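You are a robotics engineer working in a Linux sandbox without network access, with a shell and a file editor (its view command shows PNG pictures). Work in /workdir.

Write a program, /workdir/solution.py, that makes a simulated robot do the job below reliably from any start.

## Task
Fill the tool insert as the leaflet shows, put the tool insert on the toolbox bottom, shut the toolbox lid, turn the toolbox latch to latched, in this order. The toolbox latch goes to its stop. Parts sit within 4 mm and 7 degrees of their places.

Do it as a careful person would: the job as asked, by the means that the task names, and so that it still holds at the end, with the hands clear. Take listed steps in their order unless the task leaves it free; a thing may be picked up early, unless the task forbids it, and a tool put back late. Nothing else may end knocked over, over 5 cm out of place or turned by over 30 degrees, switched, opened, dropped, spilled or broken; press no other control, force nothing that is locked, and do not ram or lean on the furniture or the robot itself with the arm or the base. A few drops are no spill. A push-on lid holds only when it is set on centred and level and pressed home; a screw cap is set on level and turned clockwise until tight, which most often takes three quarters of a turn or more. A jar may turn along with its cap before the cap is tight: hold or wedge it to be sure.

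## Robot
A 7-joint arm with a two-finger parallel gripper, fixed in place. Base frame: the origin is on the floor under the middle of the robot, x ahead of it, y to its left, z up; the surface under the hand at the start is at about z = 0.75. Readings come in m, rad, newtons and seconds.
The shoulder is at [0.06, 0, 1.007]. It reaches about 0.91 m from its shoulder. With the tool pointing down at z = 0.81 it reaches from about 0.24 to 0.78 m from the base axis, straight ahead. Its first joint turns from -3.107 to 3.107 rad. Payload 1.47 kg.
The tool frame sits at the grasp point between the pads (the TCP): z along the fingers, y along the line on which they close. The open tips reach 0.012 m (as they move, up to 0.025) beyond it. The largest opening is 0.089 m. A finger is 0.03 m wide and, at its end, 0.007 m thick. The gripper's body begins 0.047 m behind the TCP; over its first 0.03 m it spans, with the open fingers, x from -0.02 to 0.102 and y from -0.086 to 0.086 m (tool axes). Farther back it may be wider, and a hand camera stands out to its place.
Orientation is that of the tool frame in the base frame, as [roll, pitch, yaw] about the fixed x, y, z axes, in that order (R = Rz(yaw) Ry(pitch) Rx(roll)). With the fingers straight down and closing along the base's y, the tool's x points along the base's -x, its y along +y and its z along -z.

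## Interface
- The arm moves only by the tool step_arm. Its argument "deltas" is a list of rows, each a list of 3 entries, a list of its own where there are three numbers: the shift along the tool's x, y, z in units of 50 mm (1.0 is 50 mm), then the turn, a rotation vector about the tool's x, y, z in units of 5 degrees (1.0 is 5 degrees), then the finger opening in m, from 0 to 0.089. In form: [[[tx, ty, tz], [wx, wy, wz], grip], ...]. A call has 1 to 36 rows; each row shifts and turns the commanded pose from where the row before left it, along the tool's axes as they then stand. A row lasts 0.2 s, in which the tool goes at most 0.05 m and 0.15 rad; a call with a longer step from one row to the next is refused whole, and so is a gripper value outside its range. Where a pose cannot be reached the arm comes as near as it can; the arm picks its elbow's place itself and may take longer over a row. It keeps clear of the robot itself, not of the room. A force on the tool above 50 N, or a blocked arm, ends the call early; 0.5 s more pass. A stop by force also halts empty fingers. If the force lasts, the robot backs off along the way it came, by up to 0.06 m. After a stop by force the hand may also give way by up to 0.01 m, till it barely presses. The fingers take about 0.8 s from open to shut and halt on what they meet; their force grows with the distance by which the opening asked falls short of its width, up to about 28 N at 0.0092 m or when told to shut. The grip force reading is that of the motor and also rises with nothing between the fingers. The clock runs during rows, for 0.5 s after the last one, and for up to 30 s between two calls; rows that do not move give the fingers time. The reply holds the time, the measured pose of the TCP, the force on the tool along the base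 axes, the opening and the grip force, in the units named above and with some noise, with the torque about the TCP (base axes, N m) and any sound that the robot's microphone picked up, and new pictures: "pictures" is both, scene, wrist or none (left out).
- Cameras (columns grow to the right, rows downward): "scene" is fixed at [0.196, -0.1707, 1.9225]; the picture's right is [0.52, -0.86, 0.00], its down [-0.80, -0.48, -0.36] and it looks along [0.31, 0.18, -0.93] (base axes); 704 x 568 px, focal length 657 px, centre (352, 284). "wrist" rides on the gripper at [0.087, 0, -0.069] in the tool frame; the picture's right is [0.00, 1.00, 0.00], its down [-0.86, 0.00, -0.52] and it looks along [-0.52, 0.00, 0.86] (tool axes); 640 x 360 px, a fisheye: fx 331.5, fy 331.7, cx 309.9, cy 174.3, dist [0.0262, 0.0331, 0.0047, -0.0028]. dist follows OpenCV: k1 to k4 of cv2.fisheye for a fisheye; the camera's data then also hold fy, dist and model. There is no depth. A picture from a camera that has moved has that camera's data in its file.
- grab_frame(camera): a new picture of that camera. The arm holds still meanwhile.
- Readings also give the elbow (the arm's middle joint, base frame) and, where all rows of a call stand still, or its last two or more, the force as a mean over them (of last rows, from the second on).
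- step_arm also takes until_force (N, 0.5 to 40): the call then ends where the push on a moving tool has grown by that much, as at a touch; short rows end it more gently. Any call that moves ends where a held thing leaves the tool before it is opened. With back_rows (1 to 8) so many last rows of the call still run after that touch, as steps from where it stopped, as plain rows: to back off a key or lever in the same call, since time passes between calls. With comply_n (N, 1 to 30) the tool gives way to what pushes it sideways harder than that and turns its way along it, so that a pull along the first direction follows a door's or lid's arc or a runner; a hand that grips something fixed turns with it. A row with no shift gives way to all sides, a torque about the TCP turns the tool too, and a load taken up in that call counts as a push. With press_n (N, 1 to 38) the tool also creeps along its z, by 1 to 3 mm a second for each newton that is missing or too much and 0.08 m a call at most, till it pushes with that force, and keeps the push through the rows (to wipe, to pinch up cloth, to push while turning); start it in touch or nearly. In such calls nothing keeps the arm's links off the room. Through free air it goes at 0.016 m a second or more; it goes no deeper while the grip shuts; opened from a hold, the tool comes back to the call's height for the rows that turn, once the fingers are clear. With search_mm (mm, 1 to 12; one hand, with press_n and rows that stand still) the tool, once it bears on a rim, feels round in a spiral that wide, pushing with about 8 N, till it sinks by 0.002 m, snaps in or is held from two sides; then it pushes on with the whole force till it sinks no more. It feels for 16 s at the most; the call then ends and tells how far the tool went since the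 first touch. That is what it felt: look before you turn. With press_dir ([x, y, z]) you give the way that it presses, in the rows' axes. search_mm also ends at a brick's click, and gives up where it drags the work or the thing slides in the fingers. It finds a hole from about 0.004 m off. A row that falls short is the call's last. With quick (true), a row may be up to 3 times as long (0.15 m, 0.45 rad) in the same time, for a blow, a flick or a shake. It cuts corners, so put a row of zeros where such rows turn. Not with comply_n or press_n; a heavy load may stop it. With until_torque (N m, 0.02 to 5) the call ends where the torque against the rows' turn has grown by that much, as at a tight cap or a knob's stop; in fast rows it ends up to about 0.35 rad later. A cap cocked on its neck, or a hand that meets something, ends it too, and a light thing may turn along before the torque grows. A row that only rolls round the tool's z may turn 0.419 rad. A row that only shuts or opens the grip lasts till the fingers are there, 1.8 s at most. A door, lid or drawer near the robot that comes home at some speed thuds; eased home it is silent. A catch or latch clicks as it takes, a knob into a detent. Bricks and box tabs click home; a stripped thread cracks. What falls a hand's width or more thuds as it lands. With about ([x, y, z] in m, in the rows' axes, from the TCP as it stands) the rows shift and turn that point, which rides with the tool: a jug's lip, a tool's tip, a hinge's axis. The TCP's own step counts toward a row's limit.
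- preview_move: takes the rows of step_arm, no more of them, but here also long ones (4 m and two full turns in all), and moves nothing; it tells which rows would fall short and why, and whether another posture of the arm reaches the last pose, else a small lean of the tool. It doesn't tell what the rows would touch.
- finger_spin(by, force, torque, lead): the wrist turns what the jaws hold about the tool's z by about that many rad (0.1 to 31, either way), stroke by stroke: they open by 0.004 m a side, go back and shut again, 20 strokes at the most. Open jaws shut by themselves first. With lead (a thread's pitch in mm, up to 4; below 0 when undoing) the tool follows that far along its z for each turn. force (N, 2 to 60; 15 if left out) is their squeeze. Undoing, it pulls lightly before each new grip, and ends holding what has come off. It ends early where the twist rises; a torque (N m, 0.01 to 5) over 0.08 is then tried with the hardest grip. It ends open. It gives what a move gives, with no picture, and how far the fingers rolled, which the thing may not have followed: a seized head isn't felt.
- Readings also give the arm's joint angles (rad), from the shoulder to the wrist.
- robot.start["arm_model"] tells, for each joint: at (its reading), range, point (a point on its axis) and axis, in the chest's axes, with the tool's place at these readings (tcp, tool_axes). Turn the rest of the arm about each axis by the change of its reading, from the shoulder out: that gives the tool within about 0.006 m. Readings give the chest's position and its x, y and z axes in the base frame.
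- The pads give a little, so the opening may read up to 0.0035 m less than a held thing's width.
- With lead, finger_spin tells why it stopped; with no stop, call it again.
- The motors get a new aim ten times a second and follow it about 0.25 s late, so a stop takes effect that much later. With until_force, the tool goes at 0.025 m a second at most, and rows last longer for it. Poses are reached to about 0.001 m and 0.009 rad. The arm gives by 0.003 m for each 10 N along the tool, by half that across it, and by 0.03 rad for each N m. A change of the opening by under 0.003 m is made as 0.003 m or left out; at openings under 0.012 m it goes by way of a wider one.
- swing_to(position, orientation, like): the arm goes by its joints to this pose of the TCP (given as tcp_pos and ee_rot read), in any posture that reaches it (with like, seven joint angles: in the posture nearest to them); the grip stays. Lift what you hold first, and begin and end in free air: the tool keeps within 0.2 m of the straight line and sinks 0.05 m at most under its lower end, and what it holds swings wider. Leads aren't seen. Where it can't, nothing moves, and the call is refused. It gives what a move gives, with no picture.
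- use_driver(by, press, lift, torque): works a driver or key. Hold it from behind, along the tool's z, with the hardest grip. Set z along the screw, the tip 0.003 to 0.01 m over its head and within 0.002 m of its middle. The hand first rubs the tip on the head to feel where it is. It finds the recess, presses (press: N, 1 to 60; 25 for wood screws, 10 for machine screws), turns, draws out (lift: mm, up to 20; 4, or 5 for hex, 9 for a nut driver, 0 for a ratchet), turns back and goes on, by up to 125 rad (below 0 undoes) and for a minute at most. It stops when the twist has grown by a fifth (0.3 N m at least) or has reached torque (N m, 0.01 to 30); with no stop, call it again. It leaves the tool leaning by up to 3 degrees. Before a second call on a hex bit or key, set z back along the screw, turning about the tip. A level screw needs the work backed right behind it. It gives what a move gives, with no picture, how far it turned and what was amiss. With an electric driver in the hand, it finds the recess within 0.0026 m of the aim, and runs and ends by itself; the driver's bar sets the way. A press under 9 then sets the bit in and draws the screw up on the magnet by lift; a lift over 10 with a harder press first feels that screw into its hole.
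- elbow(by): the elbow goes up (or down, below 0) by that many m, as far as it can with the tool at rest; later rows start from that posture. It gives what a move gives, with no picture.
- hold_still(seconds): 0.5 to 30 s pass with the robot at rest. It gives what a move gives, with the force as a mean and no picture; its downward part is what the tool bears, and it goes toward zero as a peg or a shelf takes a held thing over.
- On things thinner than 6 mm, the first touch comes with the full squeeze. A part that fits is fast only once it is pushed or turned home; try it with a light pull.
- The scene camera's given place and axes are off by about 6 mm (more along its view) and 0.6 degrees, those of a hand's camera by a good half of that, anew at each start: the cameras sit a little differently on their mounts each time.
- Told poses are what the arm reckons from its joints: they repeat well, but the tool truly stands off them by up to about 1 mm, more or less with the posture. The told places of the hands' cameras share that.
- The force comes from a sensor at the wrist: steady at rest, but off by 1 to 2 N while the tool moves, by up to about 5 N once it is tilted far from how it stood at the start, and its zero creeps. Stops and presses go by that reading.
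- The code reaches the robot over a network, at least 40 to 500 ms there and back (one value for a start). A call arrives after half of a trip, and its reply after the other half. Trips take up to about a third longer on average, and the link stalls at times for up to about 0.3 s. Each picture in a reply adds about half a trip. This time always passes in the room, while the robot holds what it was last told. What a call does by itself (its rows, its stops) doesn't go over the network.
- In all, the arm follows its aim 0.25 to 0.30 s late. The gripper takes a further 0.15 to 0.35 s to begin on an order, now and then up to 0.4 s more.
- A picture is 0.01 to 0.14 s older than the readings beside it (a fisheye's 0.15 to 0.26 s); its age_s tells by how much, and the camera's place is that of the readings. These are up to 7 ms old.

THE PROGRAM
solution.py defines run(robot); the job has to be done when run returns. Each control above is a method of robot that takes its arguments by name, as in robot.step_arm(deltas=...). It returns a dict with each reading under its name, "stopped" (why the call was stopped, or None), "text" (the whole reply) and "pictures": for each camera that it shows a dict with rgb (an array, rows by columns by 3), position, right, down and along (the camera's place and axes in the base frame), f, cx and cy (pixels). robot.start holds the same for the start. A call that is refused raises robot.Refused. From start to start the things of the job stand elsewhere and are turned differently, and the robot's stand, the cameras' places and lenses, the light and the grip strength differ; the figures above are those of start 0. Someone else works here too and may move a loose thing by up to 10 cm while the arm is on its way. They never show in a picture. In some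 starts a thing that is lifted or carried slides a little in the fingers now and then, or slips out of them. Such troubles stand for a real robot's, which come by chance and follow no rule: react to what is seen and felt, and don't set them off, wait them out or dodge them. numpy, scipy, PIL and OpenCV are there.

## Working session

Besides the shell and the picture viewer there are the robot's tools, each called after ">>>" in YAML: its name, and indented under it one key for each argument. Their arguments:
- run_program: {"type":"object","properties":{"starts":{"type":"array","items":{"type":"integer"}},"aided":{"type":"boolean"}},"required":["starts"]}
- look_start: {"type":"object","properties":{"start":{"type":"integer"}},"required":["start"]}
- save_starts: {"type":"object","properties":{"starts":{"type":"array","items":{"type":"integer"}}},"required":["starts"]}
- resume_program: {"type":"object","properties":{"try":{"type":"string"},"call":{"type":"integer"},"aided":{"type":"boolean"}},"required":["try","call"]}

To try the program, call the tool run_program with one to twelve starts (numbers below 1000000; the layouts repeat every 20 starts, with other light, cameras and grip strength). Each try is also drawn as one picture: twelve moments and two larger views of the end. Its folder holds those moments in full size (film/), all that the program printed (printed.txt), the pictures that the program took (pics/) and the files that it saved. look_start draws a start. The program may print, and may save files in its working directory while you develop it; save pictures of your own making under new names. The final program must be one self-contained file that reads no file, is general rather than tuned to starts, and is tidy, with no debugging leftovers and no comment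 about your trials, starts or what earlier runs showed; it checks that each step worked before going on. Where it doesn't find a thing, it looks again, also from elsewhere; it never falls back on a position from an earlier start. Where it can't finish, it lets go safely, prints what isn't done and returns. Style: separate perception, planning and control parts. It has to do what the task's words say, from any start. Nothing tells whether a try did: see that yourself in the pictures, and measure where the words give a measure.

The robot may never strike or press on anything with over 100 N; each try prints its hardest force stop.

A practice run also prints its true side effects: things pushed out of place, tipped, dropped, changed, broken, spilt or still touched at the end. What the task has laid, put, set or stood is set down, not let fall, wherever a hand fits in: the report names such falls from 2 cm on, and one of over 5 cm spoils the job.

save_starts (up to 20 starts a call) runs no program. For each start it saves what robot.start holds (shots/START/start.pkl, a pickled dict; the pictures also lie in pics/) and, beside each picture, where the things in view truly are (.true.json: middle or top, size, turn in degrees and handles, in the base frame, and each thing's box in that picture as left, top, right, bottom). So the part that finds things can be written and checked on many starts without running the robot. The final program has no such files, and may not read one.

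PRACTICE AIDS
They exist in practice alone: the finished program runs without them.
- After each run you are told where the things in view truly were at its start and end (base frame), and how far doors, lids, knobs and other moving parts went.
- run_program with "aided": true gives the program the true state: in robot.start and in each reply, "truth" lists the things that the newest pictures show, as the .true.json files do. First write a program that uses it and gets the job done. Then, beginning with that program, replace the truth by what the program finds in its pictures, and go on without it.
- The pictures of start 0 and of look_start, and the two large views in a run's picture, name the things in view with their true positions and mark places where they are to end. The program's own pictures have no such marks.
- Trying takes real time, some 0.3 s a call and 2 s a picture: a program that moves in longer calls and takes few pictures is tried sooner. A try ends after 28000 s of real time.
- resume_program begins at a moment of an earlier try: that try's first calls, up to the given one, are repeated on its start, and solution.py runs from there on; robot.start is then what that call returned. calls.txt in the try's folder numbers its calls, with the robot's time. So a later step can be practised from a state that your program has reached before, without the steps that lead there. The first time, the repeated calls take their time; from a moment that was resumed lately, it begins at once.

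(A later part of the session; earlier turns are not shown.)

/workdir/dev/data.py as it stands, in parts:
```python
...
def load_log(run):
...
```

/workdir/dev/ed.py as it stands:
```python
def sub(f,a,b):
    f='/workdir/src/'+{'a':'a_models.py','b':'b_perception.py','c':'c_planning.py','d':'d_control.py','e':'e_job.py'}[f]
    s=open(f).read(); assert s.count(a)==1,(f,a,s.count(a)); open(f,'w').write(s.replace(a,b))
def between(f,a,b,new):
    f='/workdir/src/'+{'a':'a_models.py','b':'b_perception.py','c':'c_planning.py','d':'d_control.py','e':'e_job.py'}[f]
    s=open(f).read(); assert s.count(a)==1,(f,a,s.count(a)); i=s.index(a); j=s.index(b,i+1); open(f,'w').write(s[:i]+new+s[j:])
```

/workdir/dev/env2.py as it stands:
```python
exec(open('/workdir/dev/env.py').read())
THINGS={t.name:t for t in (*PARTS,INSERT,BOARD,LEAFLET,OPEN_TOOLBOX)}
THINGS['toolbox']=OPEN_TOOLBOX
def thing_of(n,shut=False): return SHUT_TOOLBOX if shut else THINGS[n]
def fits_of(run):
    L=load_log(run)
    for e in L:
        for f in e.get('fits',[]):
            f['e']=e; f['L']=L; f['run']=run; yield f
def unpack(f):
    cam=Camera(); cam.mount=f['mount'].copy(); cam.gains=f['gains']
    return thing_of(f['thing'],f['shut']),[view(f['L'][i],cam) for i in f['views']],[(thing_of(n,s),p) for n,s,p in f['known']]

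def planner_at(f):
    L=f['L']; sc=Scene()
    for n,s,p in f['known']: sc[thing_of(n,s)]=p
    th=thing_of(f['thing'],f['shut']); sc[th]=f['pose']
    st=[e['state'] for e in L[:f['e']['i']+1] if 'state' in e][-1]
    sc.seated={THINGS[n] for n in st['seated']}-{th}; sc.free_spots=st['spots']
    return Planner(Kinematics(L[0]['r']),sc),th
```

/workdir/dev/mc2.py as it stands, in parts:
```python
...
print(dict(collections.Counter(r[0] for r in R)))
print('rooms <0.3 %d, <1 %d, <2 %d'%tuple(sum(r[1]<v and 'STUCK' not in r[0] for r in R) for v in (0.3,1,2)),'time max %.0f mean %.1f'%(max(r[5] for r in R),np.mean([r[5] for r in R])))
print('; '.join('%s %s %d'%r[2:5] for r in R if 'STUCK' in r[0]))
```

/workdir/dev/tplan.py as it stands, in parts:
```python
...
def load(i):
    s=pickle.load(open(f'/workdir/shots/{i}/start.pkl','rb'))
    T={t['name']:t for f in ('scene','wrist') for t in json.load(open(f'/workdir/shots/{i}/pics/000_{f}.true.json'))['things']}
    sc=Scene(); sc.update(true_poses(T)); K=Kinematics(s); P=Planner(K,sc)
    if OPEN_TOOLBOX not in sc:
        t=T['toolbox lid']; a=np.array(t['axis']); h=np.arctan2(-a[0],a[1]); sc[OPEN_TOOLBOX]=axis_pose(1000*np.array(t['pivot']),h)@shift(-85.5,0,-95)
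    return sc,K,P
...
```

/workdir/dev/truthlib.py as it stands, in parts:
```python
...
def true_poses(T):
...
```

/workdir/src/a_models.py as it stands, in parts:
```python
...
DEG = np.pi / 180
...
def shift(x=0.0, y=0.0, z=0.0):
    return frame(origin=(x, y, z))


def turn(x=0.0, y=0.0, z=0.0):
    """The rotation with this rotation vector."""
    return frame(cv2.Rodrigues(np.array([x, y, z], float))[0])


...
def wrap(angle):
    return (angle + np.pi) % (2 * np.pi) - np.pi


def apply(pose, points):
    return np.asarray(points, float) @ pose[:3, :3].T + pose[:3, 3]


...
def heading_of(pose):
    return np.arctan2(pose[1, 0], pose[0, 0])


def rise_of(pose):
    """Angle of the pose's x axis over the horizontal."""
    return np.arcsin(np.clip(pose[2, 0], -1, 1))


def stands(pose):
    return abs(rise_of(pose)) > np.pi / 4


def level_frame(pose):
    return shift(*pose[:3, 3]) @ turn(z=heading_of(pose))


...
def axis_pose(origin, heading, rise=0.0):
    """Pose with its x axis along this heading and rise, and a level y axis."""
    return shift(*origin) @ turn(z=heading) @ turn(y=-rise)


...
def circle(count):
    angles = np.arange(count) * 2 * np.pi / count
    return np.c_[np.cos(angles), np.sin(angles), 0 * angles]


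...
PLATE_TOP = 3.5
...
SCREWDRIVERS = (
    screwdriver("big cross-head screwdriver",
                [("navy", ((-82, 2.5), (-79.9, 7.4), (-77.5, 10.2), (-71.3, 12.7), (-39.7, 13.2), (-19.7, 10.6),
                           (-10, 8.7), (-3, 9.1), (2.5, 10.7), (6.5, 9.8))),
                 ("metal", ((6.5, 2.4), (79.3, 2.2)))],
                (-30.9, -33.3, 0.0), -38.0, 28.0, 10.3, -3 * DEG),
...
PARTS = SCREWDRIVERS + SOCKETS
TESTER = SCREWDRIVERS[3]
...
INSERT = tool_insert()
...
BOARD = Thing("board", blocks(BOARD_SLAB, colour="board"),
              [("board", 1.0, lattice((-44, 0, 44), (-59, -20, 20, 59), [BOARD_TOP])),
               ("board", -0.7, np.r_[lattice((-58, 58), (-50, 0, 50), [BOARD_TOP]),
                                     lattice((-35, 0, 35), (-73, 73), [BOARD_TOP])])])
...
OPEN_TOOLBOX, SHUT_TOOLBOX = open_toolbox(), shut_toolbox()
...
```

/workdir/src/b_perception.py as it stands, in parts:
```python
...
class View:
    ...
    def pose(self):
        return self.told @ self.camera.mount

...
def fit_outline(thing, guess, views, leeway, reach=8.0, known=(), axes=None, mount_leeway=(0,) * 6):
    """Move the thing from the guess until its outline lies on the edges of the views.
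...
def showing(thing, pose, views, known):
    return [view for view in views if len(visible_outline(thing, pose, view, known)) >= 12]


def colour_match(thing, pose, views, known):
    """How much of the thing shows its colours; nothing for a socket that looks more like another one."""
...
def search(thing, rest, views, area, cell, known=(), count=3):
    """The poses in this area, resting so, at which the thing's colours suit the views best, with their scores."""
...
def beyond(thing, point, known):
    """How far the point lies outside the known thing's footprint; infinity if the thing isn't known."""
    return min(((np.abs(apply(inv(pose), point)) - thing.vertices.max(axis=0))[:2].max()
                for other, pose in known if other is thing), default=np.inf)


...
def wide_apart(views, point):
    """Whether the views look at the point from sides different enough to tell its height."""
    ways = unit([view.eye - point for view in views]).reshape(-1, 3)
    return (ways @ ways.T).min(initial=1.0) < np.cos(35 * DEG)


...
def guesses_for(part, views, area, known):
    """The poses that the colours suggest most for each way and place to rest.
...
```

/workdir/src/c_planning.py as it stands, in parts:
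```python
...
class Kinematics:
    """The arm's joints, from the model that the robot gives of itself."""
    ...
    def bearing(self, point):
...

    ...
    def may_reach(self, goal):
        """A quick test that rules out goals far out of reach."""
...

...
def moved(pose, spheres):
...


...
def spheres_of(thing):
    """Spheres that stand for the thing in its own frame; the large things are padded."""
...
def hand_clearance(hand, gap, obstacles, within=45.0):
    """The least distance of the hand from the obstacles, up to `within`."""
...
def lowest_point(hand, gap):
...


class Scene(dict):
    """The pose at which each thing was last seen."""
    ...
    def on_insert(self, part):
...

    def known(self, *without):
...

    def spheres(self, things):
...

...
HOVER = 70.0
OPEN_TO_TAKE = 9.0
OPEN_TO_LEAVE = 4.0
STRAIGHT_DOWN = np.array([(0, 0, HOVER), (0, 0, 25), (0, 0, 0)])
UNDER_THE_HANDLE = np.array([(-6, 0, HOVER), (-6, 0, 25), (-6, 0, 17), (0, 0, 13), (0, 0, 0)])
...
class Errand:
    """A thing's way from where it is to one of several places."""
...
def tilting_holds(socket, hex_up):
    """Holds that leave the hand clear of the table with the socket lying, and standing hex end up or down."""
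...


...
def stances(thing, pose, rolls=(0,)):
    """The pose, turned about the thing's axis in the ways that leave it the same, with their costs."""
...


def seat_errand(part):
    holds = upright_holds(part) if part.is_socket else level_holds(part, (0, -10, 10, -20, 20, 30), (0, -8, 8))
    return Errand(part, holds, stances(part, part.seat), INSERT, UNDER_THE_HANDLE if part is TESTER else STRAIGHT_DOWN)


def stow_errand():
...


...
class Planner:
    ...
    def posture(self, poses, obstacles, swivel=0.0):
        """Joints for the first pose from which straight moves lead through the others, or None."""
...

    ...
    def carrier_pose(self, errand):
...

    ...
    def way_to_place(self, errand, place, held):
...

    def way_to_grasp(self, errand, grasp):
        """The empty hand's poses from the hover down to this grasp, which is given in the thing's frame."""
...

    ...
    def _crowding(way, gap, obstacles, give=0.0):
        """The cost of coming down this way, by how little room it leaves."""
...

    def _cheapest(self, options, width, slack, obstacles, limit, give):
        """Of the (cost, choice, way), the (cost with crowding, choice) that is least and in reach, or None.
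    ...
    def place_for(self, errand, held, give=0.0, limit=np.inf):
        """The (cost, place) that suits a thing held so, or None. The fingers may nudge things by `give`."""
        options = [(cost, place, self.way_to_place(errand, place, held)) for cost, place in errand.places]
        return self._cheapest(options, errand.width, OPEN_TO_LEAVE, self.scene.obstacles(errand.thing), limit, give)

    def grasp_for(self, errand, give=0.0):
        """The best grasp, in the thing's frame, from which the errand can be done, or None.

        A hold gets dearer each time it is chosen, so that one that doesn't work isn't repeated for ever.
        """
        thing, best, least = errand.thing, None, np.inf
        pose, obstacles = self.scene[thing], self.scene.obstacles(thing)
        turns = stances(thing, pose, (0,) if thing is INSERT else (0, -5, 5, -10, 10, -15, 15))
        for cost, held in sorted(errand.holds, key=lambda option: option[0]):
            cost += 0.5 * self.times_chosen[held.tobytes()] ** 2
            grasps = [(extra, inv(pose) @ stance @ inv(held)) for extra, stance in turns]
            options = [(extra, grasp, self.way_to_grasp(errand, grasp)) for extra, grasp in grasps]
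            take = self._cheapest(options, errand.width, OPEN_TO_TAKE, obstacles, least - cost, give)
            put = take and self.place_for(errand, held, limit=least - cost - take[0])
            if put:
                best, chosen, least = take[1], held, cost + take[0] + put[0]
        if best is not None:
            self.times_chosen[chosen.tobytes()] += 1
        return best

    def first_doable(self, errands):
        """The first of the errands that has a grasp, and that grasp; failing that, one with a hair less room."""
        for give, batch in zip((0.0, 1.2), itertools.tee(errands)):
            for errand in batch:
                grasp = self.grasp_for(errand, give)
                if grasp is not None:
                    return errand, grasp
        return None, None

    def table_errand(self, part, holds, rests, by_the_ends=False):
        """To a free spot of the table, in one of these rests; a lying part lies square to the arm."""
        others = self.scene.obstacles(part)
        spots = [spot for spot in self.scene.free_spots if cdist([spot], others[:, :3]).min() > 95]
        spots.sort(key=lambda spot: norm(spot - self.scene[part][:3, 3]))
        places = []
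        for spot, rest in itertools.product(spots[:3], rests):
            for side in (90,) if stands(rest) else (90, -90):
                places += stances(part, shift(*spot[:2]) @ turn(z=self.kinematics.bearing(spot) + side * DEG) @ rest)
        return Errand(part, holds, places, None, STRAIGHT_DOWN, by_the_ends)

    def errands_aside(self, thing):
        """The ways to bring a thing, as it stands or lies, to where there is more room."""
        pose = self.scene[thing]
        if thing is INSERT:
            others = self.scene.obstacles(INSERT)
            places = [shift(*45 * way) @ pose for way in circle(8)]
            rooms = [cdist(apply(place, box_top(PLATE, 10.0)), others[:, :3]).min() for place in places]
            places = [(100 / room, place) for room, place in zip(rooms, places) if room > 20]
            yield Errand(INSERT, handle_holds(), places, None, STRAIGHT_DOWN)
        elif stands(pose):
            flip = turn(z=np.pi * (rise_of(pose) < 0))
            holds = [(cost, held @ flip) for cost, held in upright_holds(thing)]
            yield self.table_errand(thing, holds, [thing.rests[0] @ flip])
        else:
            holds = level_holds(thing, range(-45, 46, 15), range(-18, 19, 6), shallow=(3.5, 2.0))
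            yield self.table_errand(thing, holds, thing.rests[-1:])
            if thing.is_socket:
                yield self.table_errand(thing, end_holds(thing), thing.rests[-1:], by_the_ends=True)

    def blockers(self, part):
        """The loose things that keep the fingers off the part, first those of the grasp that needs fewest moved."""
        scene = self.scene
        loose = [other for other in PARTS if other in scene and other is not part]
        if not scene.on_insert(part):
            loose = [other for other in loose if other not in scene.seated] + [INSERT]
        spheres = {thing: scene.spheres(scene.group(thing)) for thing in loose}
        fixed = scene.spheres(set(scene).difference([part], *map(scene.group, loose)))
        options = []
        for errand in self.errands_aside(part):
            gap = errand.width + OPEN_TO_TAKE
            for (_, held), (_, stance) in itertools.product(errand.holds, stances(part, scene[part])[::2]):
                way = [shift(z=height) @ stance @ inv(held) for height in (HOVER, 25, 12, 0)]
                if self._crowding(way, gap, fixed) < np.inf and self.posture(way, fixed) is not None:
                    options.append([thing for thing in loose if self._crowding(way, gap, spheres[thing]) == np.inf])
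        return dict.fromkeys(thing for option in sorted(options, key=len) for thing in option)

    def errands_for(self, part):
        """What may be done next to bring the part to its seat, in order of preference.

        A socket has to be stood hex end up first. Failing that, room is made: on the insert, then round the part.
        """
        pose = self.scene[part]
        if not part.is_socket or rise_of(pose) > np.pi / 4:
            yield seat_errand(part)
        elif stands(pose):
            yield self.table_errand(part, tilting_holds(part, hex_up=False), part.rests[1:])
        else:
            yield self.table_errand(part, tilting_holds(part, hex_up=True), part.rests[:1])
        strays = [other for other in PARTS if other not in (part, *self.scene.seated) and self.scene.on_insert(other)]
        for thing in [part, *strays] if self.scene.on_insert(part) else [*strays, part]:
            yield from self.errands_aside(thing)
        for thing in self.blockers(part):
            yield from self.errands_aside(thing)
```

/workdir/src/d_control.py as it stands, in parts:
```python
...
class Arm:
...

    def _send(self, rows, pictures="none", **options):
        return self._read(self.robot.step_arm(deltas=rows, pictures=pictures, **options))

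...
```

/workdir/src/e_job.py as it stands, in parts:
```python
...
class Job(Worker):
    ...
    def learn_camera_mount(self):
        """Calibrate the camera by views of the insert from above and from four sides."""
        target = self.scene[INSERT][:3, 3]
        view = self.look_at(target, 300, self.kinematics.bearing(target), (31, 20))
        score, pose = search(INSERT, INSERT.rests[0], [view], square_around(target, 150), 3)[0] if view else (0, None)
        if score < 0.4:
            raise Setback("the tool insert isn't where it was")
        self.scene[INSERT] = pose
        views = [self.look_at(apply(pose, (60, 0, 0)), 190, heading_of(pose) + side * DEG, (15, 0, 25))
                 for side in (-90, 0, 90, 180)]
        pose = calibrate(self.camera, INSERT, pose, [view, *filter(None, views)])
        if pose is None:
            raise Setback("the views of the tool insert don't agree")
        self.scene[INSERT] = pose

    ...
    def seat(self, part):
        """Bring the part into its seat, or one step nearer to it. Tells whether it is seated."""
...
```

```bash
cd /workdir; sed -n 196,208p src/b_perception.py; sed -n 465,493p src/b_perception.py; grep -v '^   #' runs/030_start194/p.txt | cut -c1-130 | awk '/find slim flat screwdriver @140/{f=1} /seat slim flat screwdriver @201/{f=0} f' | grep -v 'NONE\|FAIL' | tail -32;  grep -v '^   #' runs/030_start194/p.txt | cut -c1-130 | awk '/find slim flat screwdriver @420/{f=1} /@455/{f=0} f' | grep -v 'NONE\|FAIL' | tail
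```

```text
@dataclass
class Fit:
    pose: np.ndarray
    support: list           # for each view, the share of the visible outline that lies on edges
    strain: float           # how far the views disagree, in units of the arm's usual error
    colour: float = 0.0     # how much of the thing shows its colours
    aloft: bool = False     # whether it rests on something other than an open surface

    @property
    def score(self):
        return np.mean(self.support) + 0.3 * self.colour - 0.05 * self.strain - 0.08 * self.aloft

def guesses_for(part, views, area, known):
    """The poses that the colours suggest most for each way and place to rest.

    On the insert, whose own colours are like the parts', they count only if the views can tell the height.
    """
    on_insert = PLATE_TOP + 12 * (not part.is_socket)

    def may_rest(pose, ground):
        if ground == on_insert:
            return (beyond(INSERT, pose[:3, 3], known) < 30
                    and wide_apart(showing(part, pose, views, known), pose[:3, 3]))
        return ground in grounds(pose[:3, 3], known)

    for rest, ground in itertools.product(part.rests, (0.0, BOARD_TOP, on_insert)):
        found = search(part, shift(z=ground) @ rest, views, area, 2.0 if part.is_socket else 2.5, known, 8)
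        for pose in [pose for score, pose in found if score > 0.15 and may_rest(pose, ground)][:3]:
            yield from (pose, end_for_end(part, pose))


def detect(thing, views, area, known):
    """The best fit of the thing anywhere in this area, or None."""
    if isinstance(thing, Part):
        guesses = guesses_for(thing, views, area, known)
    else:
        guesses = [pose for score, pose in search(thing, thing.rests[0], views, area, 5.0, known) if score > 0.15]
    fits = filter(None, [locate(thing, pose, views, known) for pose in guesses])
    return max((fit for fit in fits if np.mean(fit.support) > 0.62 and fit.colour > 0.2),
               key=lambda fit: fit.score, default=None)

== find slim flat screwdriver @140 
   refused swing_to it found no way there; nothing moved
  fit fit_nea slim flat  ok [67] c1.00 s0.0 [ 0.5  0.7  0.  -0.  -0.   1.1]
  detect slim flat  [72] c1.00 s0.0 [117.3 534.3 755.4] -134/0 0.4s
  detect slim flat  [73] c1.00 s0.0 [739.2 502.2 755.4] -6/0 0.4s
  detect slim flat  [71] c0.80 s0.0 [584.8 135.3 755.4] -79/0 0.5s
  fit fit_nea slim flat  ok [64 63] c0.66 s0.8 [ 1.  -3.7  0.  -0.   0.   2.1]
  detect slim flat  [67 74] c0.48 s0.9 [580.3 138.4 755.4] -77/0 0.8s
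  fit fit_nea yellow soc ok [85] c0.87 s0.0 [-0.4  0.1  0.   0.   0.   0. ]
  fit keep_up tool inser ok [86] c0.72 s0.0 [ 0.4 -0.3 -0.   0.   0.  -0. ]
!! SETBACK the fingers have no room @171
== back_off  @171 
== seat slim flat screwdriver @172 
== find slim flat screwdriver @172 
  detect slim flat  [67 66] c0.50 s0.2 [543.1 117.4 769. ] -79/3 0.8s
  fit fit_nea slim flat  ok [67 60] c0.00 s0.2 [ 0.9  4.6 -3.2 -0.  -1.1 -5.3]
  fit keep_up tool inser ok [82] c0.69 s0.0 [-0.7  0.2  0.  -0.   0.  -0.1]
== take big cross-head screwdriver  @180 
  fit keep_up big cross- ok [70] c1.00 s0.0 [ 0.9 -1.  -0.  -0.   0.  -1.1]
  fit keep_up big cross- ok [52] c0.99 s0.0 [-0.4 -0.4  0.  -0.  -0.  -0.4]
  fit fit_amo big cross- ok [78] c0.98 s0.0 [-0.7 -0.4  0.1  0.1 -0.4 -0.4]
== put  @191 big cross-head screwdriver
  fit track_i big cross- ok [78] c0.93 s0.0 [ 0.5 -0.4 -0.2  0.1  1.4 -0. ]
  fit fit_amo big cross- ok [78] c0.93 s0.0 [ 0.5  0.3 -0.2  0.1  1.4  0.9]
  fit track_i big cross- ok [81] c0.94 s0.0 [ 0.1 -0.1  0.1  0.  -0.1 -0.1]
  fit fit_amo big cross- ok [80] c0.94 s0.0 [ 0.1 -0.1  0.1  0.  -0.1 -0.1]
  fit fit_nea slim flat  ok [51] c1.00 s0.0 [0.6 4.8 0.  0.  0.  1.8]
!! SETBACK the fingers have no room @426
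== back_off  @426 
== seat slim flat screwdriver @427 
== find slim flat screwdriver @427 
  detect slim flat  [68] c0.92 s0.0 [519.7 509.5 755.4] 85/0 0.6s
  detect slim flat  [87] c1.00 s0.0 [739.6 502.1 755.4] -6/0 0.4s
  fit fit_nea slim flat  ok [54] c0.89 s0.0 [ 4.6  3.4  0.  -0.   0.  -0.9]
!! SETBACK the fingers have no room @454
== back_off  @454 
```

```bash
cd /workdir; cat > dev/w21.py <<'E'
exec(open('/workdir/dev/env2.py').read())
L=load_log('030_start194')
for e in L[70:int(sys.argv[1])]:
    for d in e.get('detects',[]):
        if not d['thing'].startswith('slim flat') or len(d['views'])<2: continue
        d['L']=L; th,V,K=unpack(d); T=true_poses(e['truth'])[th]; I=dict(K)[INSERT]
        tp=1000*np.array(e['truth'][NAMES[th]]['centre'])
        if not showing(th,axis_pose(tp,heading_of(T)),V,K): continue
        print(e['i'],'true',tp,e['truth'][NAMES[th]]['yaw'],'in insert',apply(inv(I),tp),'wide',wide_apart(V,tp),len(showing(th,axis_pose(tp,heading_of(T)),V,K)))
        for ground in (0,PLATE_TOP+12):
            print('  ',ground,[(round(float(s),2),p[:2,3].round().tolist(),round(heading_of(p)/DEG)) for s,p in search(th,shift(z=ground)@th.rests[0],V,d['area'],2.5,K,8)][:5])
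        for g in guesses_for(th,V,d['area'],K):
            if norm(g[:3,3]-tp)<30:
                vs=showing(th,g,V,K)
                f=fit_outline(th,g,vs,(8,8,6,0,.1,.3),10,K)
                print('    ',g[:3,3],round(heading_of(g)/DEG),'->',f.pose[:3,3],round(heading_of(f.pose)/DEG),np.array(f.support),round(f.strain,1),round(colour_match(th,f.pose,vs,K),2))
E
python dev/w21.py 100 2>&1 | cut -c1-220 | tail -40
```

```text
74 true [583. 128. 770.] -78.0 in insert [-34.     0.93  16.5 ] wide True 2
   0 [(0.49, [543.0, 117.0], -81), (0.44, [591.0, 144.0], 93), (0.44, [561.0, 149.0], 90), (0.45, [536.0, 144.0], -87), (0.43, [531.0, 197.0], 99)]
   15.5 [(0.48, [558.0, 49.0], -87), (0.43, [541.0, 112.0], -78), (0.44, [528.0, 187.0], 99), (0.41, [571.0, 134.0], -81), (0.41, [531.0, 137.0], -90)]
     [554.13 125.28 770.9 ] 93 -> [556.32 127.89 770.12] 93 [0.44 0.58] 0.1 0.61
84 true [583. 128. 770.] -78.0 in insert [-34.     0.93  16.5 ] wide False 2
   0 [(0.49, [569.0, 145.0], -93), (0.41, [709.0, 115.0], -162), (0.45, [601.0, 112.0], -57), (0.42, [561.0, 177.0], 120), (0.42, [569.0, 237.0], 93)]
   15.5 [(0.49, [579.0, 160.0], 96), (0.5, [586.0, 90.0], -87), (0.46, [589.0, 120.0], -75), (0.42, [714.0, 62.0], 180), (0.39, [691.0, 107.0], -162)]
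90 true [583. 128. 770.] -78.0 in insert [-34.     0.93  16.5 ] wide False 2
   0 [(0.44, [584.0, 188.0], 93), (0.47, [534.0, 140.0], -87), (0.44, [532.0, 168.0], -90), (0.39, [687.0, 78.0], 117), (0.43, [544.0, 193.0], 177)]
   15.5 [(0.44, [534.0, 140.0], -87), (0.4, [679.0, 95.0], 117), (0.41, [577.0, 153.0], -69), (0.39, [707.0, 25.0], -69), (0.38, [679.0, 135.0], 126)]
```

```bash
cd /workdir; cat > dev/p31.py <<'E'
exec(open('/workdir/dev/ed.py').read())
sub('c','''    return Errand(part, holds, stances(part, part.seat), INSERT, UNDER_THE_HANDLE if part is TESTER else STRAIGHT_DOWN)''',
'''    return Errand(part, holds, [(0.0, part.seat)], INSERT, UNDER_THE_HANDLE if part is TESTER else STRAIGHT_DOWN)''')
sub('c','''STRAIGHT_DOWN = np.array''','''NUDGE = 1.2             # by how much the fingers may push things aside where there is no other way
ROLLS = (0, -5, 5, -10, 10, -15, 15)
STRAIGHT_DOWN = np.array''')
sub('c','''        options = [(cost, place, self.way_to_place(errand, place, held)) for cost, place in errand.places]
''','''        options = [(cost, stance, self.way_to_place(errand, stance, held))
                   for cost, place in errand.places for _, stance in stances(errand.thing, place)]
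''')
between('c','''    def grasp_for(self, errand, give=0.0):''','''    def table_errand(''','''    def grasp_for(self, errand, give=0.0):
        """The best (grasp in the thing's frame, hold) from which the errand can be done, or None.

        A hold gets dearer each time it is chosen, so that one that doesn't work isn't repeated for ever.
        """
        thing, best, least = errand.thing, None, np.inf
        pose, obstacles = self.scene[thing], self.scene.obstacles(thing)
        turns = stances(thing, pose, (0,) if thing is INSERT else ROLLS)
        for cost, held in sorted(errand.holds, key=lambda option: option[0]) if errand.places else ():
            cost += 0.5 * self.times_chosen[held.tobytes()] ** 2
            grasps = [(extra, inv(pose) @ stance @ inv(held)) for extra, stance in turns]
            options = [(extra, grasp, self.way_to_grasp(errand, grasp)) for extra, grasp in grasps]
            take = self._cheapest(options, errand.width, OPEN_TO_TAKE, obstacles, least - cost, give)
            put = take and self.place_for(errand, held, give, least - cost - take[0])
            if put:
                best, least = (take[1], held), cost + take[0] + put[0]
        return best

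    def first_doable(self, errands):
        """The first of the errands that has a grasp, and that grasp; failing that, one with a hair less room."""
        for give, batch in zip((0.0, NUDGE), itertools.tee(errands)):
            for errand in batch:
                found = self.grasp_for(errand, give)
                if found:
                    self.times_chosen[found[1].tobytes()] += 1
                    return errand, found[0]
        return None, None

''')
between('c','''        places = []
        for spot, rest in itertools.product(spots[:3], rests):''','''    def errands_aside(''','''        places = [(0.0, shift(*spot[:2]) @ turn(z=self.kinematics.bearing(spot) + side * DEG) @ rest)
                  for spot in spots[:4] for rest in rests for side in ((90,) if stands(rest) else (90, -90))]
        return Errand(part, holds, places, None, STRAIGHT_DOWN, by_the_ends)

''')
sub('c','''            places = [shift(*45 * way) @ pose for way in circle(8)]
''','''            places = [shift(*way) @ pose for way in np.vstack([45 * circle(8), 90 * circle(8)])]
''')
between('c','''        for errand in self.errands_aside(part):
            gap =''','''        return dict.fromkeys(''','''        for errand in self.errands_aside(part):
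            gap = errand.width + OPEN_TO_TAKE
            for (_, held), (_, stance) in itertools.product(errand.holds, stances(part, scene[part], ROLLS)):
                way = [shift(z=height) @ stance @ inv(held) for height in (HOVER, 25, 12, 0)]
                if self._crowding(way, gap, fixed) < np.inf and self.posture(way, fixed) is not None:
                    options.append([thing for thing in loose if self._crowding(way, gap, spheres[thing]) == np.inf])
''')
s=open('/workdir/src/c_planning.py').read()
i=s.index('    def errands_for(self, part):')
s=s[:i]+'''    def own_errand(self, part):
        """The part's next errand on its way to its seat. A socket has to be stood hex end up first."""
        pose = self.scene[part]
        if not part.is_socket or rise_of(pose) > np.pi / 4:
            return seat_errand(part)
        if stands(pose):
            return self.table_errand(part, tilting_holds(part, hex_up=False), part.rests[1:])
        return self.table_errand(part, tilting_holds(part, hex_up=True), part.rests[:1])

    def for_the_sake_of(self, part, errand):
        """The errand with only those places after which the part's own errand can be done."""
        before, places = self.scene[errand.thing], []
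        for cost, place in errand.places:
            self.scene.place(errand.thing, place)
            if self.grasp_for(self.own_errand(part)):
                places.append((cost, place))
        self.scene.place(errand.thing, before)
        return dataclasses.replace(errand, places=places)

    def errands_for(self, part):
        """What may be done next to bring the part to its seat, in order of preference.

        Failing its own errand, room is made: on the insert, round the insert, then round the part.
        """
        scene = self.scene
        yield self.own_errand(part)
        strays = [other for other in PARTS if other not in (part, *scene.seated) and scene.on_insert(other)]
        if scene.on_insert(part):
            for errand in self.errands_aside(part):
                yield from (self.for_the_sake_of(part, errand), errand)
        for stray in strays:
            yield from self.errands_aside(stray)
        for errand in itertools.chain(self.errands_aside(part), self.errands_aside(INSERT)):
            yield self.for_the_sake_of(part, errand)
        for thing in self.blockers(part):
            yield from self.errands_aside(thing)

'''
open('/workdir/src/c_planning.py','w').write(s)
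E
python dev/p31.py; head -22 src/a_models.py; cat dev/ed.py; grep -n "grasp_for\|\.places\|stances(" src/e_job.py dev/stress.py dev/resume.py
```

```text
"""Fill a tool insert, put it into the toolbox, shut the lid and latch it.

Lengths are in millimetres and angles in radians; poses are 4 x 4 matrices.
The file has five parts: models, perception, planning, control and the job.
"""
import collections
import functools
import itertools
from dataclasses import dataclass

import cv2
import numpy as np
from numpy.linalg import inv, norm
from scipy.spatial import ConvexHull
from scipy.spatial.distance import cdist
from scipy.spatial.transform import Rotation

# ======================================================================================
# Geometry and models of the things
# ======================================================================================

DEG = np.pi / 180
def sub(f,a,b):
    f='/workdir/src/'+{'a':'a_models.py','b':'b_perception.py','c':'c_planning.py','d':'d_control.py','e':'e_job.py'}[f]
    s=open(f).read(); assert s.count(a)==1,(f,a,s.count(a)); open(f,'w').write(s.replace(a,b))
def between(f,a,b,new):
    f='/workdir/src/'+{'a':'a_models.py','b':'b_perception.py','c':'c_planning.py','d':'d_control.py','e':'e_job.py'}[f]
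    s=open(f).read(); assert s.count(a)==1,(f,a,s.count(a)); i=s.index(a); j=s.index(b,i+1); open(f,'w').write(s[:i]+new+s[j:])
```

```bash
cd /workdir; cat > dev/p32.py <<'E'
exec(open('/workdir/dev/ed.py').read())
sub('a','from dataclasses import dataclass\n','from dataclasses import dataclass, replace\n')
sub('c','dataclasses.replace(','replace(')
sub('c','''                if self._crowding(way, gap, fixed) < np.inf and self.posture(way, fixed) is not None:
                    options.append([thing for thing in loose if self._crowding(way, gap, spheres[thing]) == np.inf])
''','''                if self._crowding(way, gap, fixed) < np.inf:
                    things = [thing for thing in loose if self._crowding(way, gap, spheres[thing]) == np.inf]
                    if things not in options and self.posture(way, fixed) is not None:
                        options.append(things)
''')
E
python dev/p32.py
cat > dev/mc3.py <<'E'
# whole fill by the planner alone, after a thing was moved or a part fell: mc3.py N mode [srcdir]
import sys
exec(open('/workdir/dev/env2.py').read().replace("exec(open('/workdir/dev/env.py').read())","exec(open('/workdir/dev/env.py').read().replace('/workdir/src/','/workdir/%s/'%(sys.argv[3] if len(sys.argv)>3 else 'src')))"))
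import os,collections,time,glob,pickle,multiprocessing as mp
if not os.path.exists('/workdir/dev/states.pkl'):
    D={}
    for run in sorted(glob.glob('/workdir/runs/02[4678]_*')):
        name=os.path.basename(run); n=int(name.split('start')[1])
        if not os.path.exists(run+'/p.txt') or "don't agree" in open(run+'/p.txt').read(): continue
        L=load_log(name); sts=[e['state'] for e in L if e.get('state',{}).get('step')=='seat']
        first={}
        for st in sts:
            for nm,s,p in st['known']:
                if nm not in st['seated'] and (nm not in first or len(st['seated'])==0): first[nm]=(nm,s,p)
        if len(first)>=13: D[n%20]=({k:v for k,v in L[0]['r'].items() if k!='pictures'},list(first.values()),sts[0]['spots'])
    pickle.dump(D,open('/workdir/dev/states.pkl','wb'))
D=pickle.load(open('/workdir/dev/states.pkl','rb')); mode=sys.argv[2]; keys=sorted(D)
def free(sc,thing,pose,room):
    mine=moved(pose,spheres_of(thing)); others=sc.spheres([t for t in sc if t is not thing])
    pad=np.where(others[:,3]==10,0,others[:,3]); others=others[others[:,2]<800]; pad=np.where(others[:,3]==10,0,others[:,3])
    return (cdist(mine[:,:2],others[:,:2])-mine[:,3:]-pad).min()>room and norm(apply(inv(sc[OPEN_TOOLBOX]),pose[:3,3])[:2]/(80,150),np.inf)>1
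def one(seed):
    rng=np.random.default_rng(seed); k=keys[seed%len(keys)]; start,known,spots=D[k]; sc=Scene()
    for nm,s,p in known: sc[thing_of(nm,s)]=p
    sc.free_spots=spots; pl=Planner(Kinematics(start),sc); t0=time.time(); steps=[]; what=''
    if mode=='insert':
        for _ in range(300):
            a=rng.uniform(0,6.28); d=rng.uniform(50,100); pose=shift(d*np.cos(a),d*np.sin(a))@sc[INSERT]@turn(z=rng.normal(0,.07))
            if free(sc,INSERT,pose,10): what='%d %d'%(d*np.cos(a),d*np.sin(a)); sc[INSERT]=pose; break
    victim=None if mode=='insert' else rng.choice(len(PARTS))
    for n,part in enumerate(PARTS*2):
        if part in sc.seated or part not in sc: continue
        if n==victim:
            for _ in range(300):
                u=rng.uniform(0,1)**.5; c=(1-u)*sc[part][:2,3]+u*(sc[INSERT]@part.seat)[:2,3]+rng.normal(0,60,2)
                rest=part.rests[-1] if not part.is_socket or rng.uniform()<.8 else part.rests[0]@turn(z=np.pi)
                pose=shift(*c)@turn(z=rng.uniform(0,6.28))@rest
                if free(sc,part,pose,1) and norm(c-(60,0))<720: sc[part]=pose; what='%s %d %d'%(part.name[:6],*c); break
        elif victim is not None and (n<victim or n>victim and n<10 and not steps): 
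            sc[part]=sc[INSERT]@part.seat; sc.seated.add(part); continue
        for tries in range(10):
            er,gr=pl.first_doable(pl.errands_for(part))
            if er is None: return k,what,steps+['STUCK '+part.name[:6]],time.time()-t0
            sc.seated.discard(er.thing); found=pl.place_for(er,inv(gr)) or pl.place_for(er,inv(gr),2.0)
            if found is None: return k,what,steps+['NOPLACE'],time.time()-t0
            sc.place(er.thing,pl.carrier_pose(er)@found[1])
            if er.carrier is INSERT: sc.seated.add(part); break
            if er.thing is not part or len(er.holds)>2: steps.append('aside' if er.thing is part else 'insert' if er.thing is INSERT else 'other')
        else: return k,what,steps[:2]+['LOOP '+part.name[:6]],time.time()-t0
    if mode=='insert' and pl.first_doable([stow_errand()])[0] is None: steps.append('STUCK stow')
    return k,what,steps,time.time()-t0
with mp.Pool(int(os.environ.get('J',2))) as P: R=P.map(one,range(int(sys.argv[1])),1)
print(len(keys),'layouts',dict(collections.Counter(' '.join(r[2]) for r in R)))
print('time max %.0f mean %.1f'%(max(r[3] for r in R),np.mean([r[3] for r in R])))
print('; '.join('#%d L%d %s %s'%(i,r[0],r[1],r[2][-1]) for i,r in enumerate(R) if r[2] and r[2][-1][0].isupper()))
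E
export OMP_NUM_THREADS=1 OPENBLAS_NUM_THREADS=1; time python dev/mc3.py 80 insert src_old11 2>&1 | cut -c1-900 | tail -5
```

```text
17 layouts {'': 60, 'aside': 9, 'STUCK slim f': 10, 'aside aside LOOP slim f': 1}
time max 12 mean 4.8
#3 L4 -47 -26 STUCK slim f; #9 L11 -68 28 STUCK slim f; #20 L4 -17 50 STUCK slim f; #26 L11 -61 3 STUCK slim f; #37 L4 -47 -51 STUCK slim f; #43 L11 -93 29 STUCK slim f; #51 L0 15 87 LOOP slim f; #54 L4 -48 -25 STUCK slim f; #60 L11 -50 23 STUCK slim f; #71 L4 -39 -45 STUCK slim f; #77 L11 -39 31 STUCK slim f
real	3m15.470s
user	6m22.284s
sys	0m0.882s
```

```bash
cd /workdir; rm dev/states.pkl; python - <<'E'
s=open('/workdir/dev/mc3.py').read()
a=s.index("        first={}"); b=s.index("    pickle.dump")
s=s[:a]+'''        first={}
        for e in L:
            for f in e.get('fits',[]):
                if f['who']=='keep_up_with' and f['thing'] not in first and f['thing']!='toolbox': first[f['thing']]=(f['thing'],False,f['guess'])
        for nm,s,p in sts[0]['known']:
            if nm in ('open toolbox','leaflet','board'): first[nm]=(nm,s,p)
        if len(first)>=13: D[n%20]=({k:v for k,v in L[0]['r'].items() if k!='pictures'},list(first.values()),sts[0]['spots'])
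'''+s[b:]
s=s.replace("02[4678]_*","0[23][034678]_*")
open('/workdir/dev/mc3.py','w').write(s)
E
export OMP_NUM_THREADS=1 OPENBLAS_NUM_THREADS=1; time python dev/mc3.py 160 insert src_old11 2>&1 | cut -c1-900 | tail -5
```

```text
    return self._map_async(func, iterable, mapstar, chunksize).get()
           ~~~~~~~~~~~~~~~~~~~~~~~~~~~~~~~~~~~~~~~~~~~~~~~~~~~~~~~^^
    raise self._value
KeyError: 'shut toolbox'
real	0m38.382s
user	1m13.917s
sys	0m0.168s
```

```bash
cd /workdir; rm dev/states.pkl; sed -i "s/and f\['thing'\]!='toolbox'/and 'toolbox' not in f['thing']/" dev/mc3.py; export OMP_NUM_THREADS=1 OPENBLAS_NUM_THREADS=1; time python dev/mc3.py 160 insert src_old11 2>&1 | cut -c1-900 | tail -5
```

```text
20 layouts {'': 139, 'aside': 16, 'aside aside LOOP red so': 1, 'aside aside LOOP slim c': 1, 'aside aside LOOP slim f': 3}
time max 20 mean 5.3
#5 L5 -11 51 LOOP red so; #20 L0 -13 71 LOOP slim c; #34 L14 -73 62 LOOP slim f; #54 L14 -68 60 LOOP slim f; #136 L16 -63 66 LOOP slim f
real	7m10.190s
user	14m10.335s
sys	0m1.774s
```

```bash
cd /workdir; sed -i "s/R=P.map(one,range(int(sys.argv\[1\])),1)/R=P.map(one,eval(sys.argv[1]) if ',' in sys.argv[1] else range(int(sys.argv[1])),1)/" dev/mc3.py; export OMP_NUM_THREADS=1 OPENBLAS_NUM_THREADS=1; time python dev/mc3.py 5,20,34,54,136,2,19,22,39 insert src 2>&1 | cut -c1-900 | tail -5; time python dev/mc3.py 200 part src_old11 2>&1 | cut -c1-1200 | tail -5
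```

```text
20 layouts {'insert': 5, 'aside': 4}
time max 22 mean 14.4

20 layouts {'aside aside LOOP purple': 1, '': 115, 'aside': 56, 'NOPLACE': 14, 'other aside': 1, 'aside aside': 6, 'aside aside LOOP white ': 2, 'aside aside LOOP pink s': 1, 'STUCK yellow': 1, 'STUCK red so': 1, 'aside aside LOOP red so': 2}
time max 6 mean 1.0
#0 L0 purple 767 119 LOOP purple; #5 L5 red so 566 131 NOPLACE; #9 L9 green  694 3 NOPLACE; #18 L18 purple 669 -170 NOPLACE; #22 L2 pink s 671 207 NOPLACE; #52 L12 white  638 -118 NOPLACE; #64 L4 yellow 395 -349 NOPLACE; #75 L15 red so 603 -51 NOPLACE; #80 L0 white  598 -101 LOOP white ; #85 L5 pink s 544 -49 NOPLACE; #87 L7 red so 726 101 NOPLACE; #100 L0 pink s 603 97 LOOP pink s; #106 L6 yellow 769 -36 STUCK yellow; #115 L15 red so 755 0 STUCK red so; #122 L2 purple 651 181 NOPLACE; #132 L12 purple 487 -79 NOPLACE; #140 L0 red so 682 142 LOOP red so; #146 L6 purple 672 -101 NOPLACE; #161 L1 white  447 -70 LOOP white ; #166 L6 white  682 -81 NOPLACE; #179 L19 white  657 -132 NOPLACE; #181 L1 red so 450 -132 LOOP red so
real	1m5.396s
user	2m9.159s
sys	0m0.176s

real	1m41.031s
user	3m19.552s
sys	0m0.089s
```

```bash
cd /workdir; sed -i "s/sc.seated.discard(er.thing); found=pl.place_for(er,inv(gr)) or pl.place_for(er,inv(gr),2.0)/sc.seated.discard(er.thing); h=inv(gr) if er.thing is INSERT or er.by_the_ends else pinched(inv(gr)); found=pl.place_for(er,h) or pl.place_for(er,h,2.0)/" dev/mc3.py; export OMP_NUM_THREADS=1 OPENBLAS_NUM_THREADS=1; time python dev/mc3.py 400 part src 2>&1 | cut -c1-1200 | tail -5
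```

```text
20 layouts {'aside aside': 11, '': 262, 'aside': 117, 'other aside': 2, 'STUCK yellow': 1, 'STUCK red so': 1, 'STUCK purple': 2, 'STUCK white ': 1, 'insert': 1, 'STUCK pink s': 1, 'STUCK slim f': 1}
time max 12 mean 1.4
#106 L6 yellow 769 -36 STUCK yellow; #115 L15 red so 755 0 STUCK red so; #239 L19 purple 743 124 STUCK purple; #240 L0 purple 764 -23 STUCK purple; #260 L0 white  627 196 STUCK white ; #342 L2 pink s 612 222 STUCK pink s; #344 L4 slim f 687 -333 STUCK slim f
real	4m33.286s
user	9m1.614s
sys	0m0.181s
```

```bash
cd /workdir; python - <<'E'
s=open('/workdir/dev/mc3.py').read()
s=s.replace("            if er is None: return","""            if er is None and os.environ.get('V'):
                print(seed,part.name,sc[part][:3,3],'%d/%d'%(heading_of(sc[part])/DEG,rise_of(sc[part])/DEG),'board',sc[BOARD][:2,3],beyond(BOARD,sc[part][:3,3],sc.known()).round(),'box',apply(inv(sc[OPEN_TOOLBOX]),sc[part][:3,3]).round(),[t.name for t in pl.blockers(part)])
                for e in pl.errands_aside(part):
                    rows=[]
                    for c,held in e.holds:
                        for _,stc in stances(part,sc[part],ROLLS):
                            way=[shift(z=h)@stc@inv(held) for h in (70,25,0)]
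                            rooms={t.name[:6]:float(round(min(hand_clearance(w,e.width+9,sc.spheres([t]),3.5) for w in way),1)) for t in sc if t is not part}
                            rows.append((min(rooms.values()),{k:v for k,v in rooms.items() if v<1},way,round(lowest_point(way[-1],e.width+9)-750,1)))
                    rows.sort(key=lambda r:-r[0]); ok=[r for r in rows if r[0]>0.3 and r[3]>0.4]
                    print('   ',len(rows),'clear',len(ok),'may_reach',sum(pl.kinematics.may_reach(r[2][-1]) for r in ok),'posture',sum(pl.posture(r[2],sc.obstacles(part)) is not None for r in ok),'places',len(e.places),[r[1] for r in rows if pl.kinematics.may_reach(r[2][-1])][:1])
            if er is None: return""")
open('/workdir/dev/mc3.py','w').write(s)
E
export OMP_NUM_THREADS=1 OPENBLAS_NUM_THREADS=1; V=1 J=1 python -u dev/mc3.py 106,115,239,240,260,342,344 part src 2>&1 | cut -c1-220 | tail -25
```

```text
106 yellow socket [769.57 -36.17 762.5 ] -153/-90 board [669.05   2.37] 51.0 box [  -9. -420.   12.] []
    984 clear 0 may_reach 0 posture 0 places 4 [{'leafle': -8.2}]
115 red socket [755.02   0.51 756.  ] 65/0 board [670.57   5.83] 34.0 box [  62. -368.    6.] []
    994 clear 0 may_reach 0 posture 0 places 8 [{'leafle': -12.7, 'board': 0.3}]
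    224 clear 0 may_reach 0 posture 0 places 8 [{'leafle': -13.1, 'board': -0.5}]
239 purple socket [743.92 124.08 758.5 ] 117/0 board [719.07 -47.39] 106.0 box [ 150. -130.    8.] []
    1372 clear 0 may_reach 0 posture 0 places 8 [{'open t': -12.5, 'leafle': -9.2}]
    252 clear 0 may_reach 0 posture 0 places 8 [{'tool i': -16.6, 'slim f': -11.4, 'slim c': -16.5, 'open t': -25.7}]
240 purple socket [764.53 -23.4  758.5 ] 23/0 board [668.5    3.67] 46.0 box [ 297. -300.    8.] []
    1372 clear 0 may_reach 0 posture 0 places 8 [{'white ': -3.9, 'leafle': -9.1, 'board': -6.1}]
    252 clear 0 may_reach 0 posture 0 places 8 [{'leafle': -18.4}]
260 white socket [627.9  196.39 758.  ] 25/0 board [668.5    3.67] 128.0 box [ 118. -114.    8.] []
    1302 clear 0 may_reach 0 posture 0 places 8 [{'open t': -24.7}]
    252 clear 0 may_reach 0 posture 0 places 8 [{'open t': -26.9, 'board': -8.1}]
342 pink socket [612.34 222.14 759.  ] -61/0 board [669.93  55.53] 102.0 box [  62. -156.    9.] []
    1400 clear 0 may_reach 0 posture 0 places 8 [{'open t': -5.8}]
    350 clear 0 may_reach 0 posture 0 places 8 [{'open t': -19.4}]
344 slim flat screwdriver [ 687.56 -333.76  755.4 ] 110/0 board [ 584.09 -434.8 ] 80.0 box [ 116. -148.    5.] []
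    1232 clear 0 may_reach 0 posture 0 places 8 [{'open t': -18.9}]
20 layouts {'STUCK yellow': 1, 'STUCK red so': 1, 'STUCK purple': 2, 'STUCK white ': 1, 'STUCK pink s': 1, 'STUCK slim f': 1}
time max 14 mean 10.3
#0 L6 yellow 769 -36 STUCK yellow; #1 L15 red so 755 0 STUCK red so; #2 L19 purple 743 124 STUCK purple; #3 L0 purple 764 -23 STUCK purple; #4 L0 white  627 196 STUCK white ; #5 L2 pink s 612 222 STUCK pink s; #6 L4 slim
```

```bash
cd /workdir; cat > dev/w22.py <<'E'
exec(open('/workdir/dev/env2.py').read())
import glob,os,pickle
C=[]
for run in sorted(glob.glob('/workdir/runs/0[23]*')):
    if not os.path.exists(run+'/p.txt'): continue
    txt=open(run+'/p.txt').read()
    if 'screwdriver slipped' not in txt and 'tester slipped' not in txt: continue
    name=os.path.basename(run); seen=collections.Counter()
    for f in fits_of(name):
        if f['who'] not in ('fit_near','locate') or 'socket' in f['thing'] or THINGS.get(f['thing']) not in SCREWDRIVERS or len(f['views'])<2: continue
        th=THINGS[f['thing']]; t=f['e']['truth'].get(NAMES[th]); K={n:p for n,s,p in f['known']}
        if t is None or 'tool insert' not in K or not f['e']['tag'].startswith('find '+th.name): continue
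        tp=1000*np.array(t['centre']); q=apply(inv(K['tool insert']),tp)
        if abs(q[0])<120 and abs(q[1])<58 and norm(f['guess'][:2,3]-tp[:2])<45 and seen[th]<3:
            seen[th]+=1
            print(name,f['e']['i'],th.name[:10],'true',q.round(),'yaw %.0f'%(wrap(t['yaw']*DEG-heading_of(K['tool insert']))/DEG),'tilt',t['tilt'],'guess off',apply(inv(level_frame(f['guess'])),tp).round(),'%.0f'%(wrap(t['yaw']*DEG-heading_of(f['guess']))/DEG),f['ok'],[d['pose'] is not None and round(norm(d['pose'][:3,3]-tp),1) for d in f['e'].get('detects',[]) if d['thing']==th.name])
            C.append((name,f['e']['i'],th.name))
pickle.dump(C,open('/workdir/dev/sdcases.pkl','wb'))
E
python dev/w22.py 2>&1 | cut -c1-200 | tail -40; sed -n '/^class Part/,/^class\|^def /p' src/a_models.py | head -60; grep -n "^SCREWDRIVERS\|^TESTER\|screwdriver(" -A1 src/a_models.py | cut -c1-200 | head -30
```

```text
024_start119 90 slim cross true [85. 52.  7.] yaw 164 tilt 172 guess off [-20.  16.   6.] 3 False [np.float64(1.2)]
024_start119 98 slim cross true [85. 52.  7.] yaw 164 tilt 172 guess off [-0. -1. -1.] 1 True []
028_start179 92 slim cross true [-23.  45.   8.] yaw 175 tilt 6 guess off [ 5. -5.  7.] -4 True []
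028_start179 108 slim cross true [-25.  45.   7.] yaw 175 tilt 6 guess off [ 1.  0. -1.] -0 True []
028_start179 122 slim cross true [-25.  45.   7.] yaw 174 tilt 6 guess off [ 2.  0. -1.] -1 True []
030_start180 68 slim flat  true [-41.  13.   7.] yaw -5 tilt 7 guess off [20. -5.  6.] -1 False [False]
030_start180 74 slim flat  true [-41.  13.   7.] yaw -5 tilt 7 guess off [14.  1.  6.] -1 True [np.float64(7.2)]
030_start180 79 slim flat  true [-41.  14.   7.] yaw -5 tilt 7 guess off [ 4. -0.  6.] 1 True []
030_start180 151 mains test true [-21.  -2.  16.] yaw 180 tilt 1 guess off [-3. -0.  1.] -0 True []
030_start181 94 slim cross true [-10.  44.  10.] yaw 158 tilt 120 guess off [ 7. 12.  9.] -3 False [np.float64(1.8)]
030_start182 68 slim flat  true [-48.  41.  23.] yaw 6 tilt 146 guess off [-3.  5. 21.] 15 False [False]
030_start182 74 slim flat  true [-48.  41.  23.] yaw 6 tilt 146 guess off [ 0. -7. 21.] 0 False [np.float64(0.7)]
030_start183 120 mains test true [ 0. 18. 22.] yaw -163 tilt 26 guess off [-2. -7. 20.] 4 False [False]
030_start183 126 mains test true [ 0. 18. 22.] yaw -163 tilt 26 guess off [-1. -5. 20.] 0 False [False]
030_start183 132 mains test true [ 0. 18. 22.] yaw -163 tilt 26 guess off [-4. -1. 20.] -0 False [False]
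030_start184 117 slim cross true [-8. 20. 19.] yaw -164 tilt 39 guess off [-9.  5. 17.] 8 False [np.float64(2.1)]
030_start185 53 big cross- true [-30.  11.  18.] yaw -8 tilt 87 guess off [ 2. 38. 12.] 2 False [np.float64(1.6)]
030_start185 57 big cross- true [-30.  11.  18.] yaw -8 tilt 87 guess off [-0. -1.  1.] -2 True []
030_start187 196 mains test true [-11.   2.  14.] yaw 146 tilt 96 guess off [ 1.  0. -1.] 0 True []
030_start187 207 mains test true [-12.   2.  14.] yaw 146 tilt 96 guess off [ 0.  0. -1.] 0 True []
030_start187 559 big cross- true [-29. -37.  20.] yaw -3 tilt 4 guess off [ 0. -0.  2.] -0 True []
030_start187 563 big cross- true [-30. -37.  20.] yaw -3 tilt 4 guess off [0. 1. 0.] 1 True []
030_start188 149 mains test true [-21.  -0.  15.] yaw -178 tilt 19 guess off [ 4. 10. 12.] 1 False [np.float64(2.6)]
030_start194 74 slim flat  true [-34.   1.  17.] yaw 8 tilt 122 guess off [-9.  4. 15.] 5 False [False]
030_start194 84 slim flat  true [-34.   1.  17.] yaw 8 tilt 122 guess off [-4. -3. 15.] 2 False [False]
030_start194 90 slim flat  true [-34.   1.  17.] yaw 8 tilt 122 guess off [18. -0. 15.] -1 False [False]
class Part(Thing):
    """A turned part. Its x axis runs from handle to tip, or from drive end to hex end."""
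    profile: np.ndarray = None      # rows of (x, radius)
    seat: np.ndarray = None         # its place in the insert's frame
    grip_at: float = 0.0            # where on the axis the fingers take it

    def radius(self, x):
        return np.interp(x, *self.profile.T)


def turned_pieces(sections):
182:def screwdriver(name, sections, seat, grip_at, width, height, rise):
183-    colour, handle = max(sections, key=lambda section: max(r for _, r in section[1]))
--
217:SCREWDRIVERS = (
218:    screwdriver("big cross-head screwdriver",
219-                [("navy", ((-82, 2.5), (-79.9, 7.4), (-77.5, 10.2), (-71.3, 12.7), (-39.7, 13.2), (-19.7, 10.6),
--
223:    screwdriver("slim flat screwdriver",
224-                [("black", ((-68, 2.4), (-66.2, 4.7), (-63.2, 5.6), (-24.1, 5.5), (-17.7, 3.3), (-11.9, 5.4),
--
228:    screwdriver("slim cross-head screwdriver",
229-                [("orange", ((-67.8, 2.8), (-65.8, 4.9), (-62.9, 5.7), (-24.1, 5.6), (-17.5, 3.4), (-11.9, 5.6),
--
233:    screwdriver("mains tester",
234-                [("amber", ((-68.9, 2.8), (-66.8, 5.8), (-59.7, 6.1))),
--
244:TESTER = SCREWDRIVERS[3]
245-PEG_HEIGHT = 11.0
```

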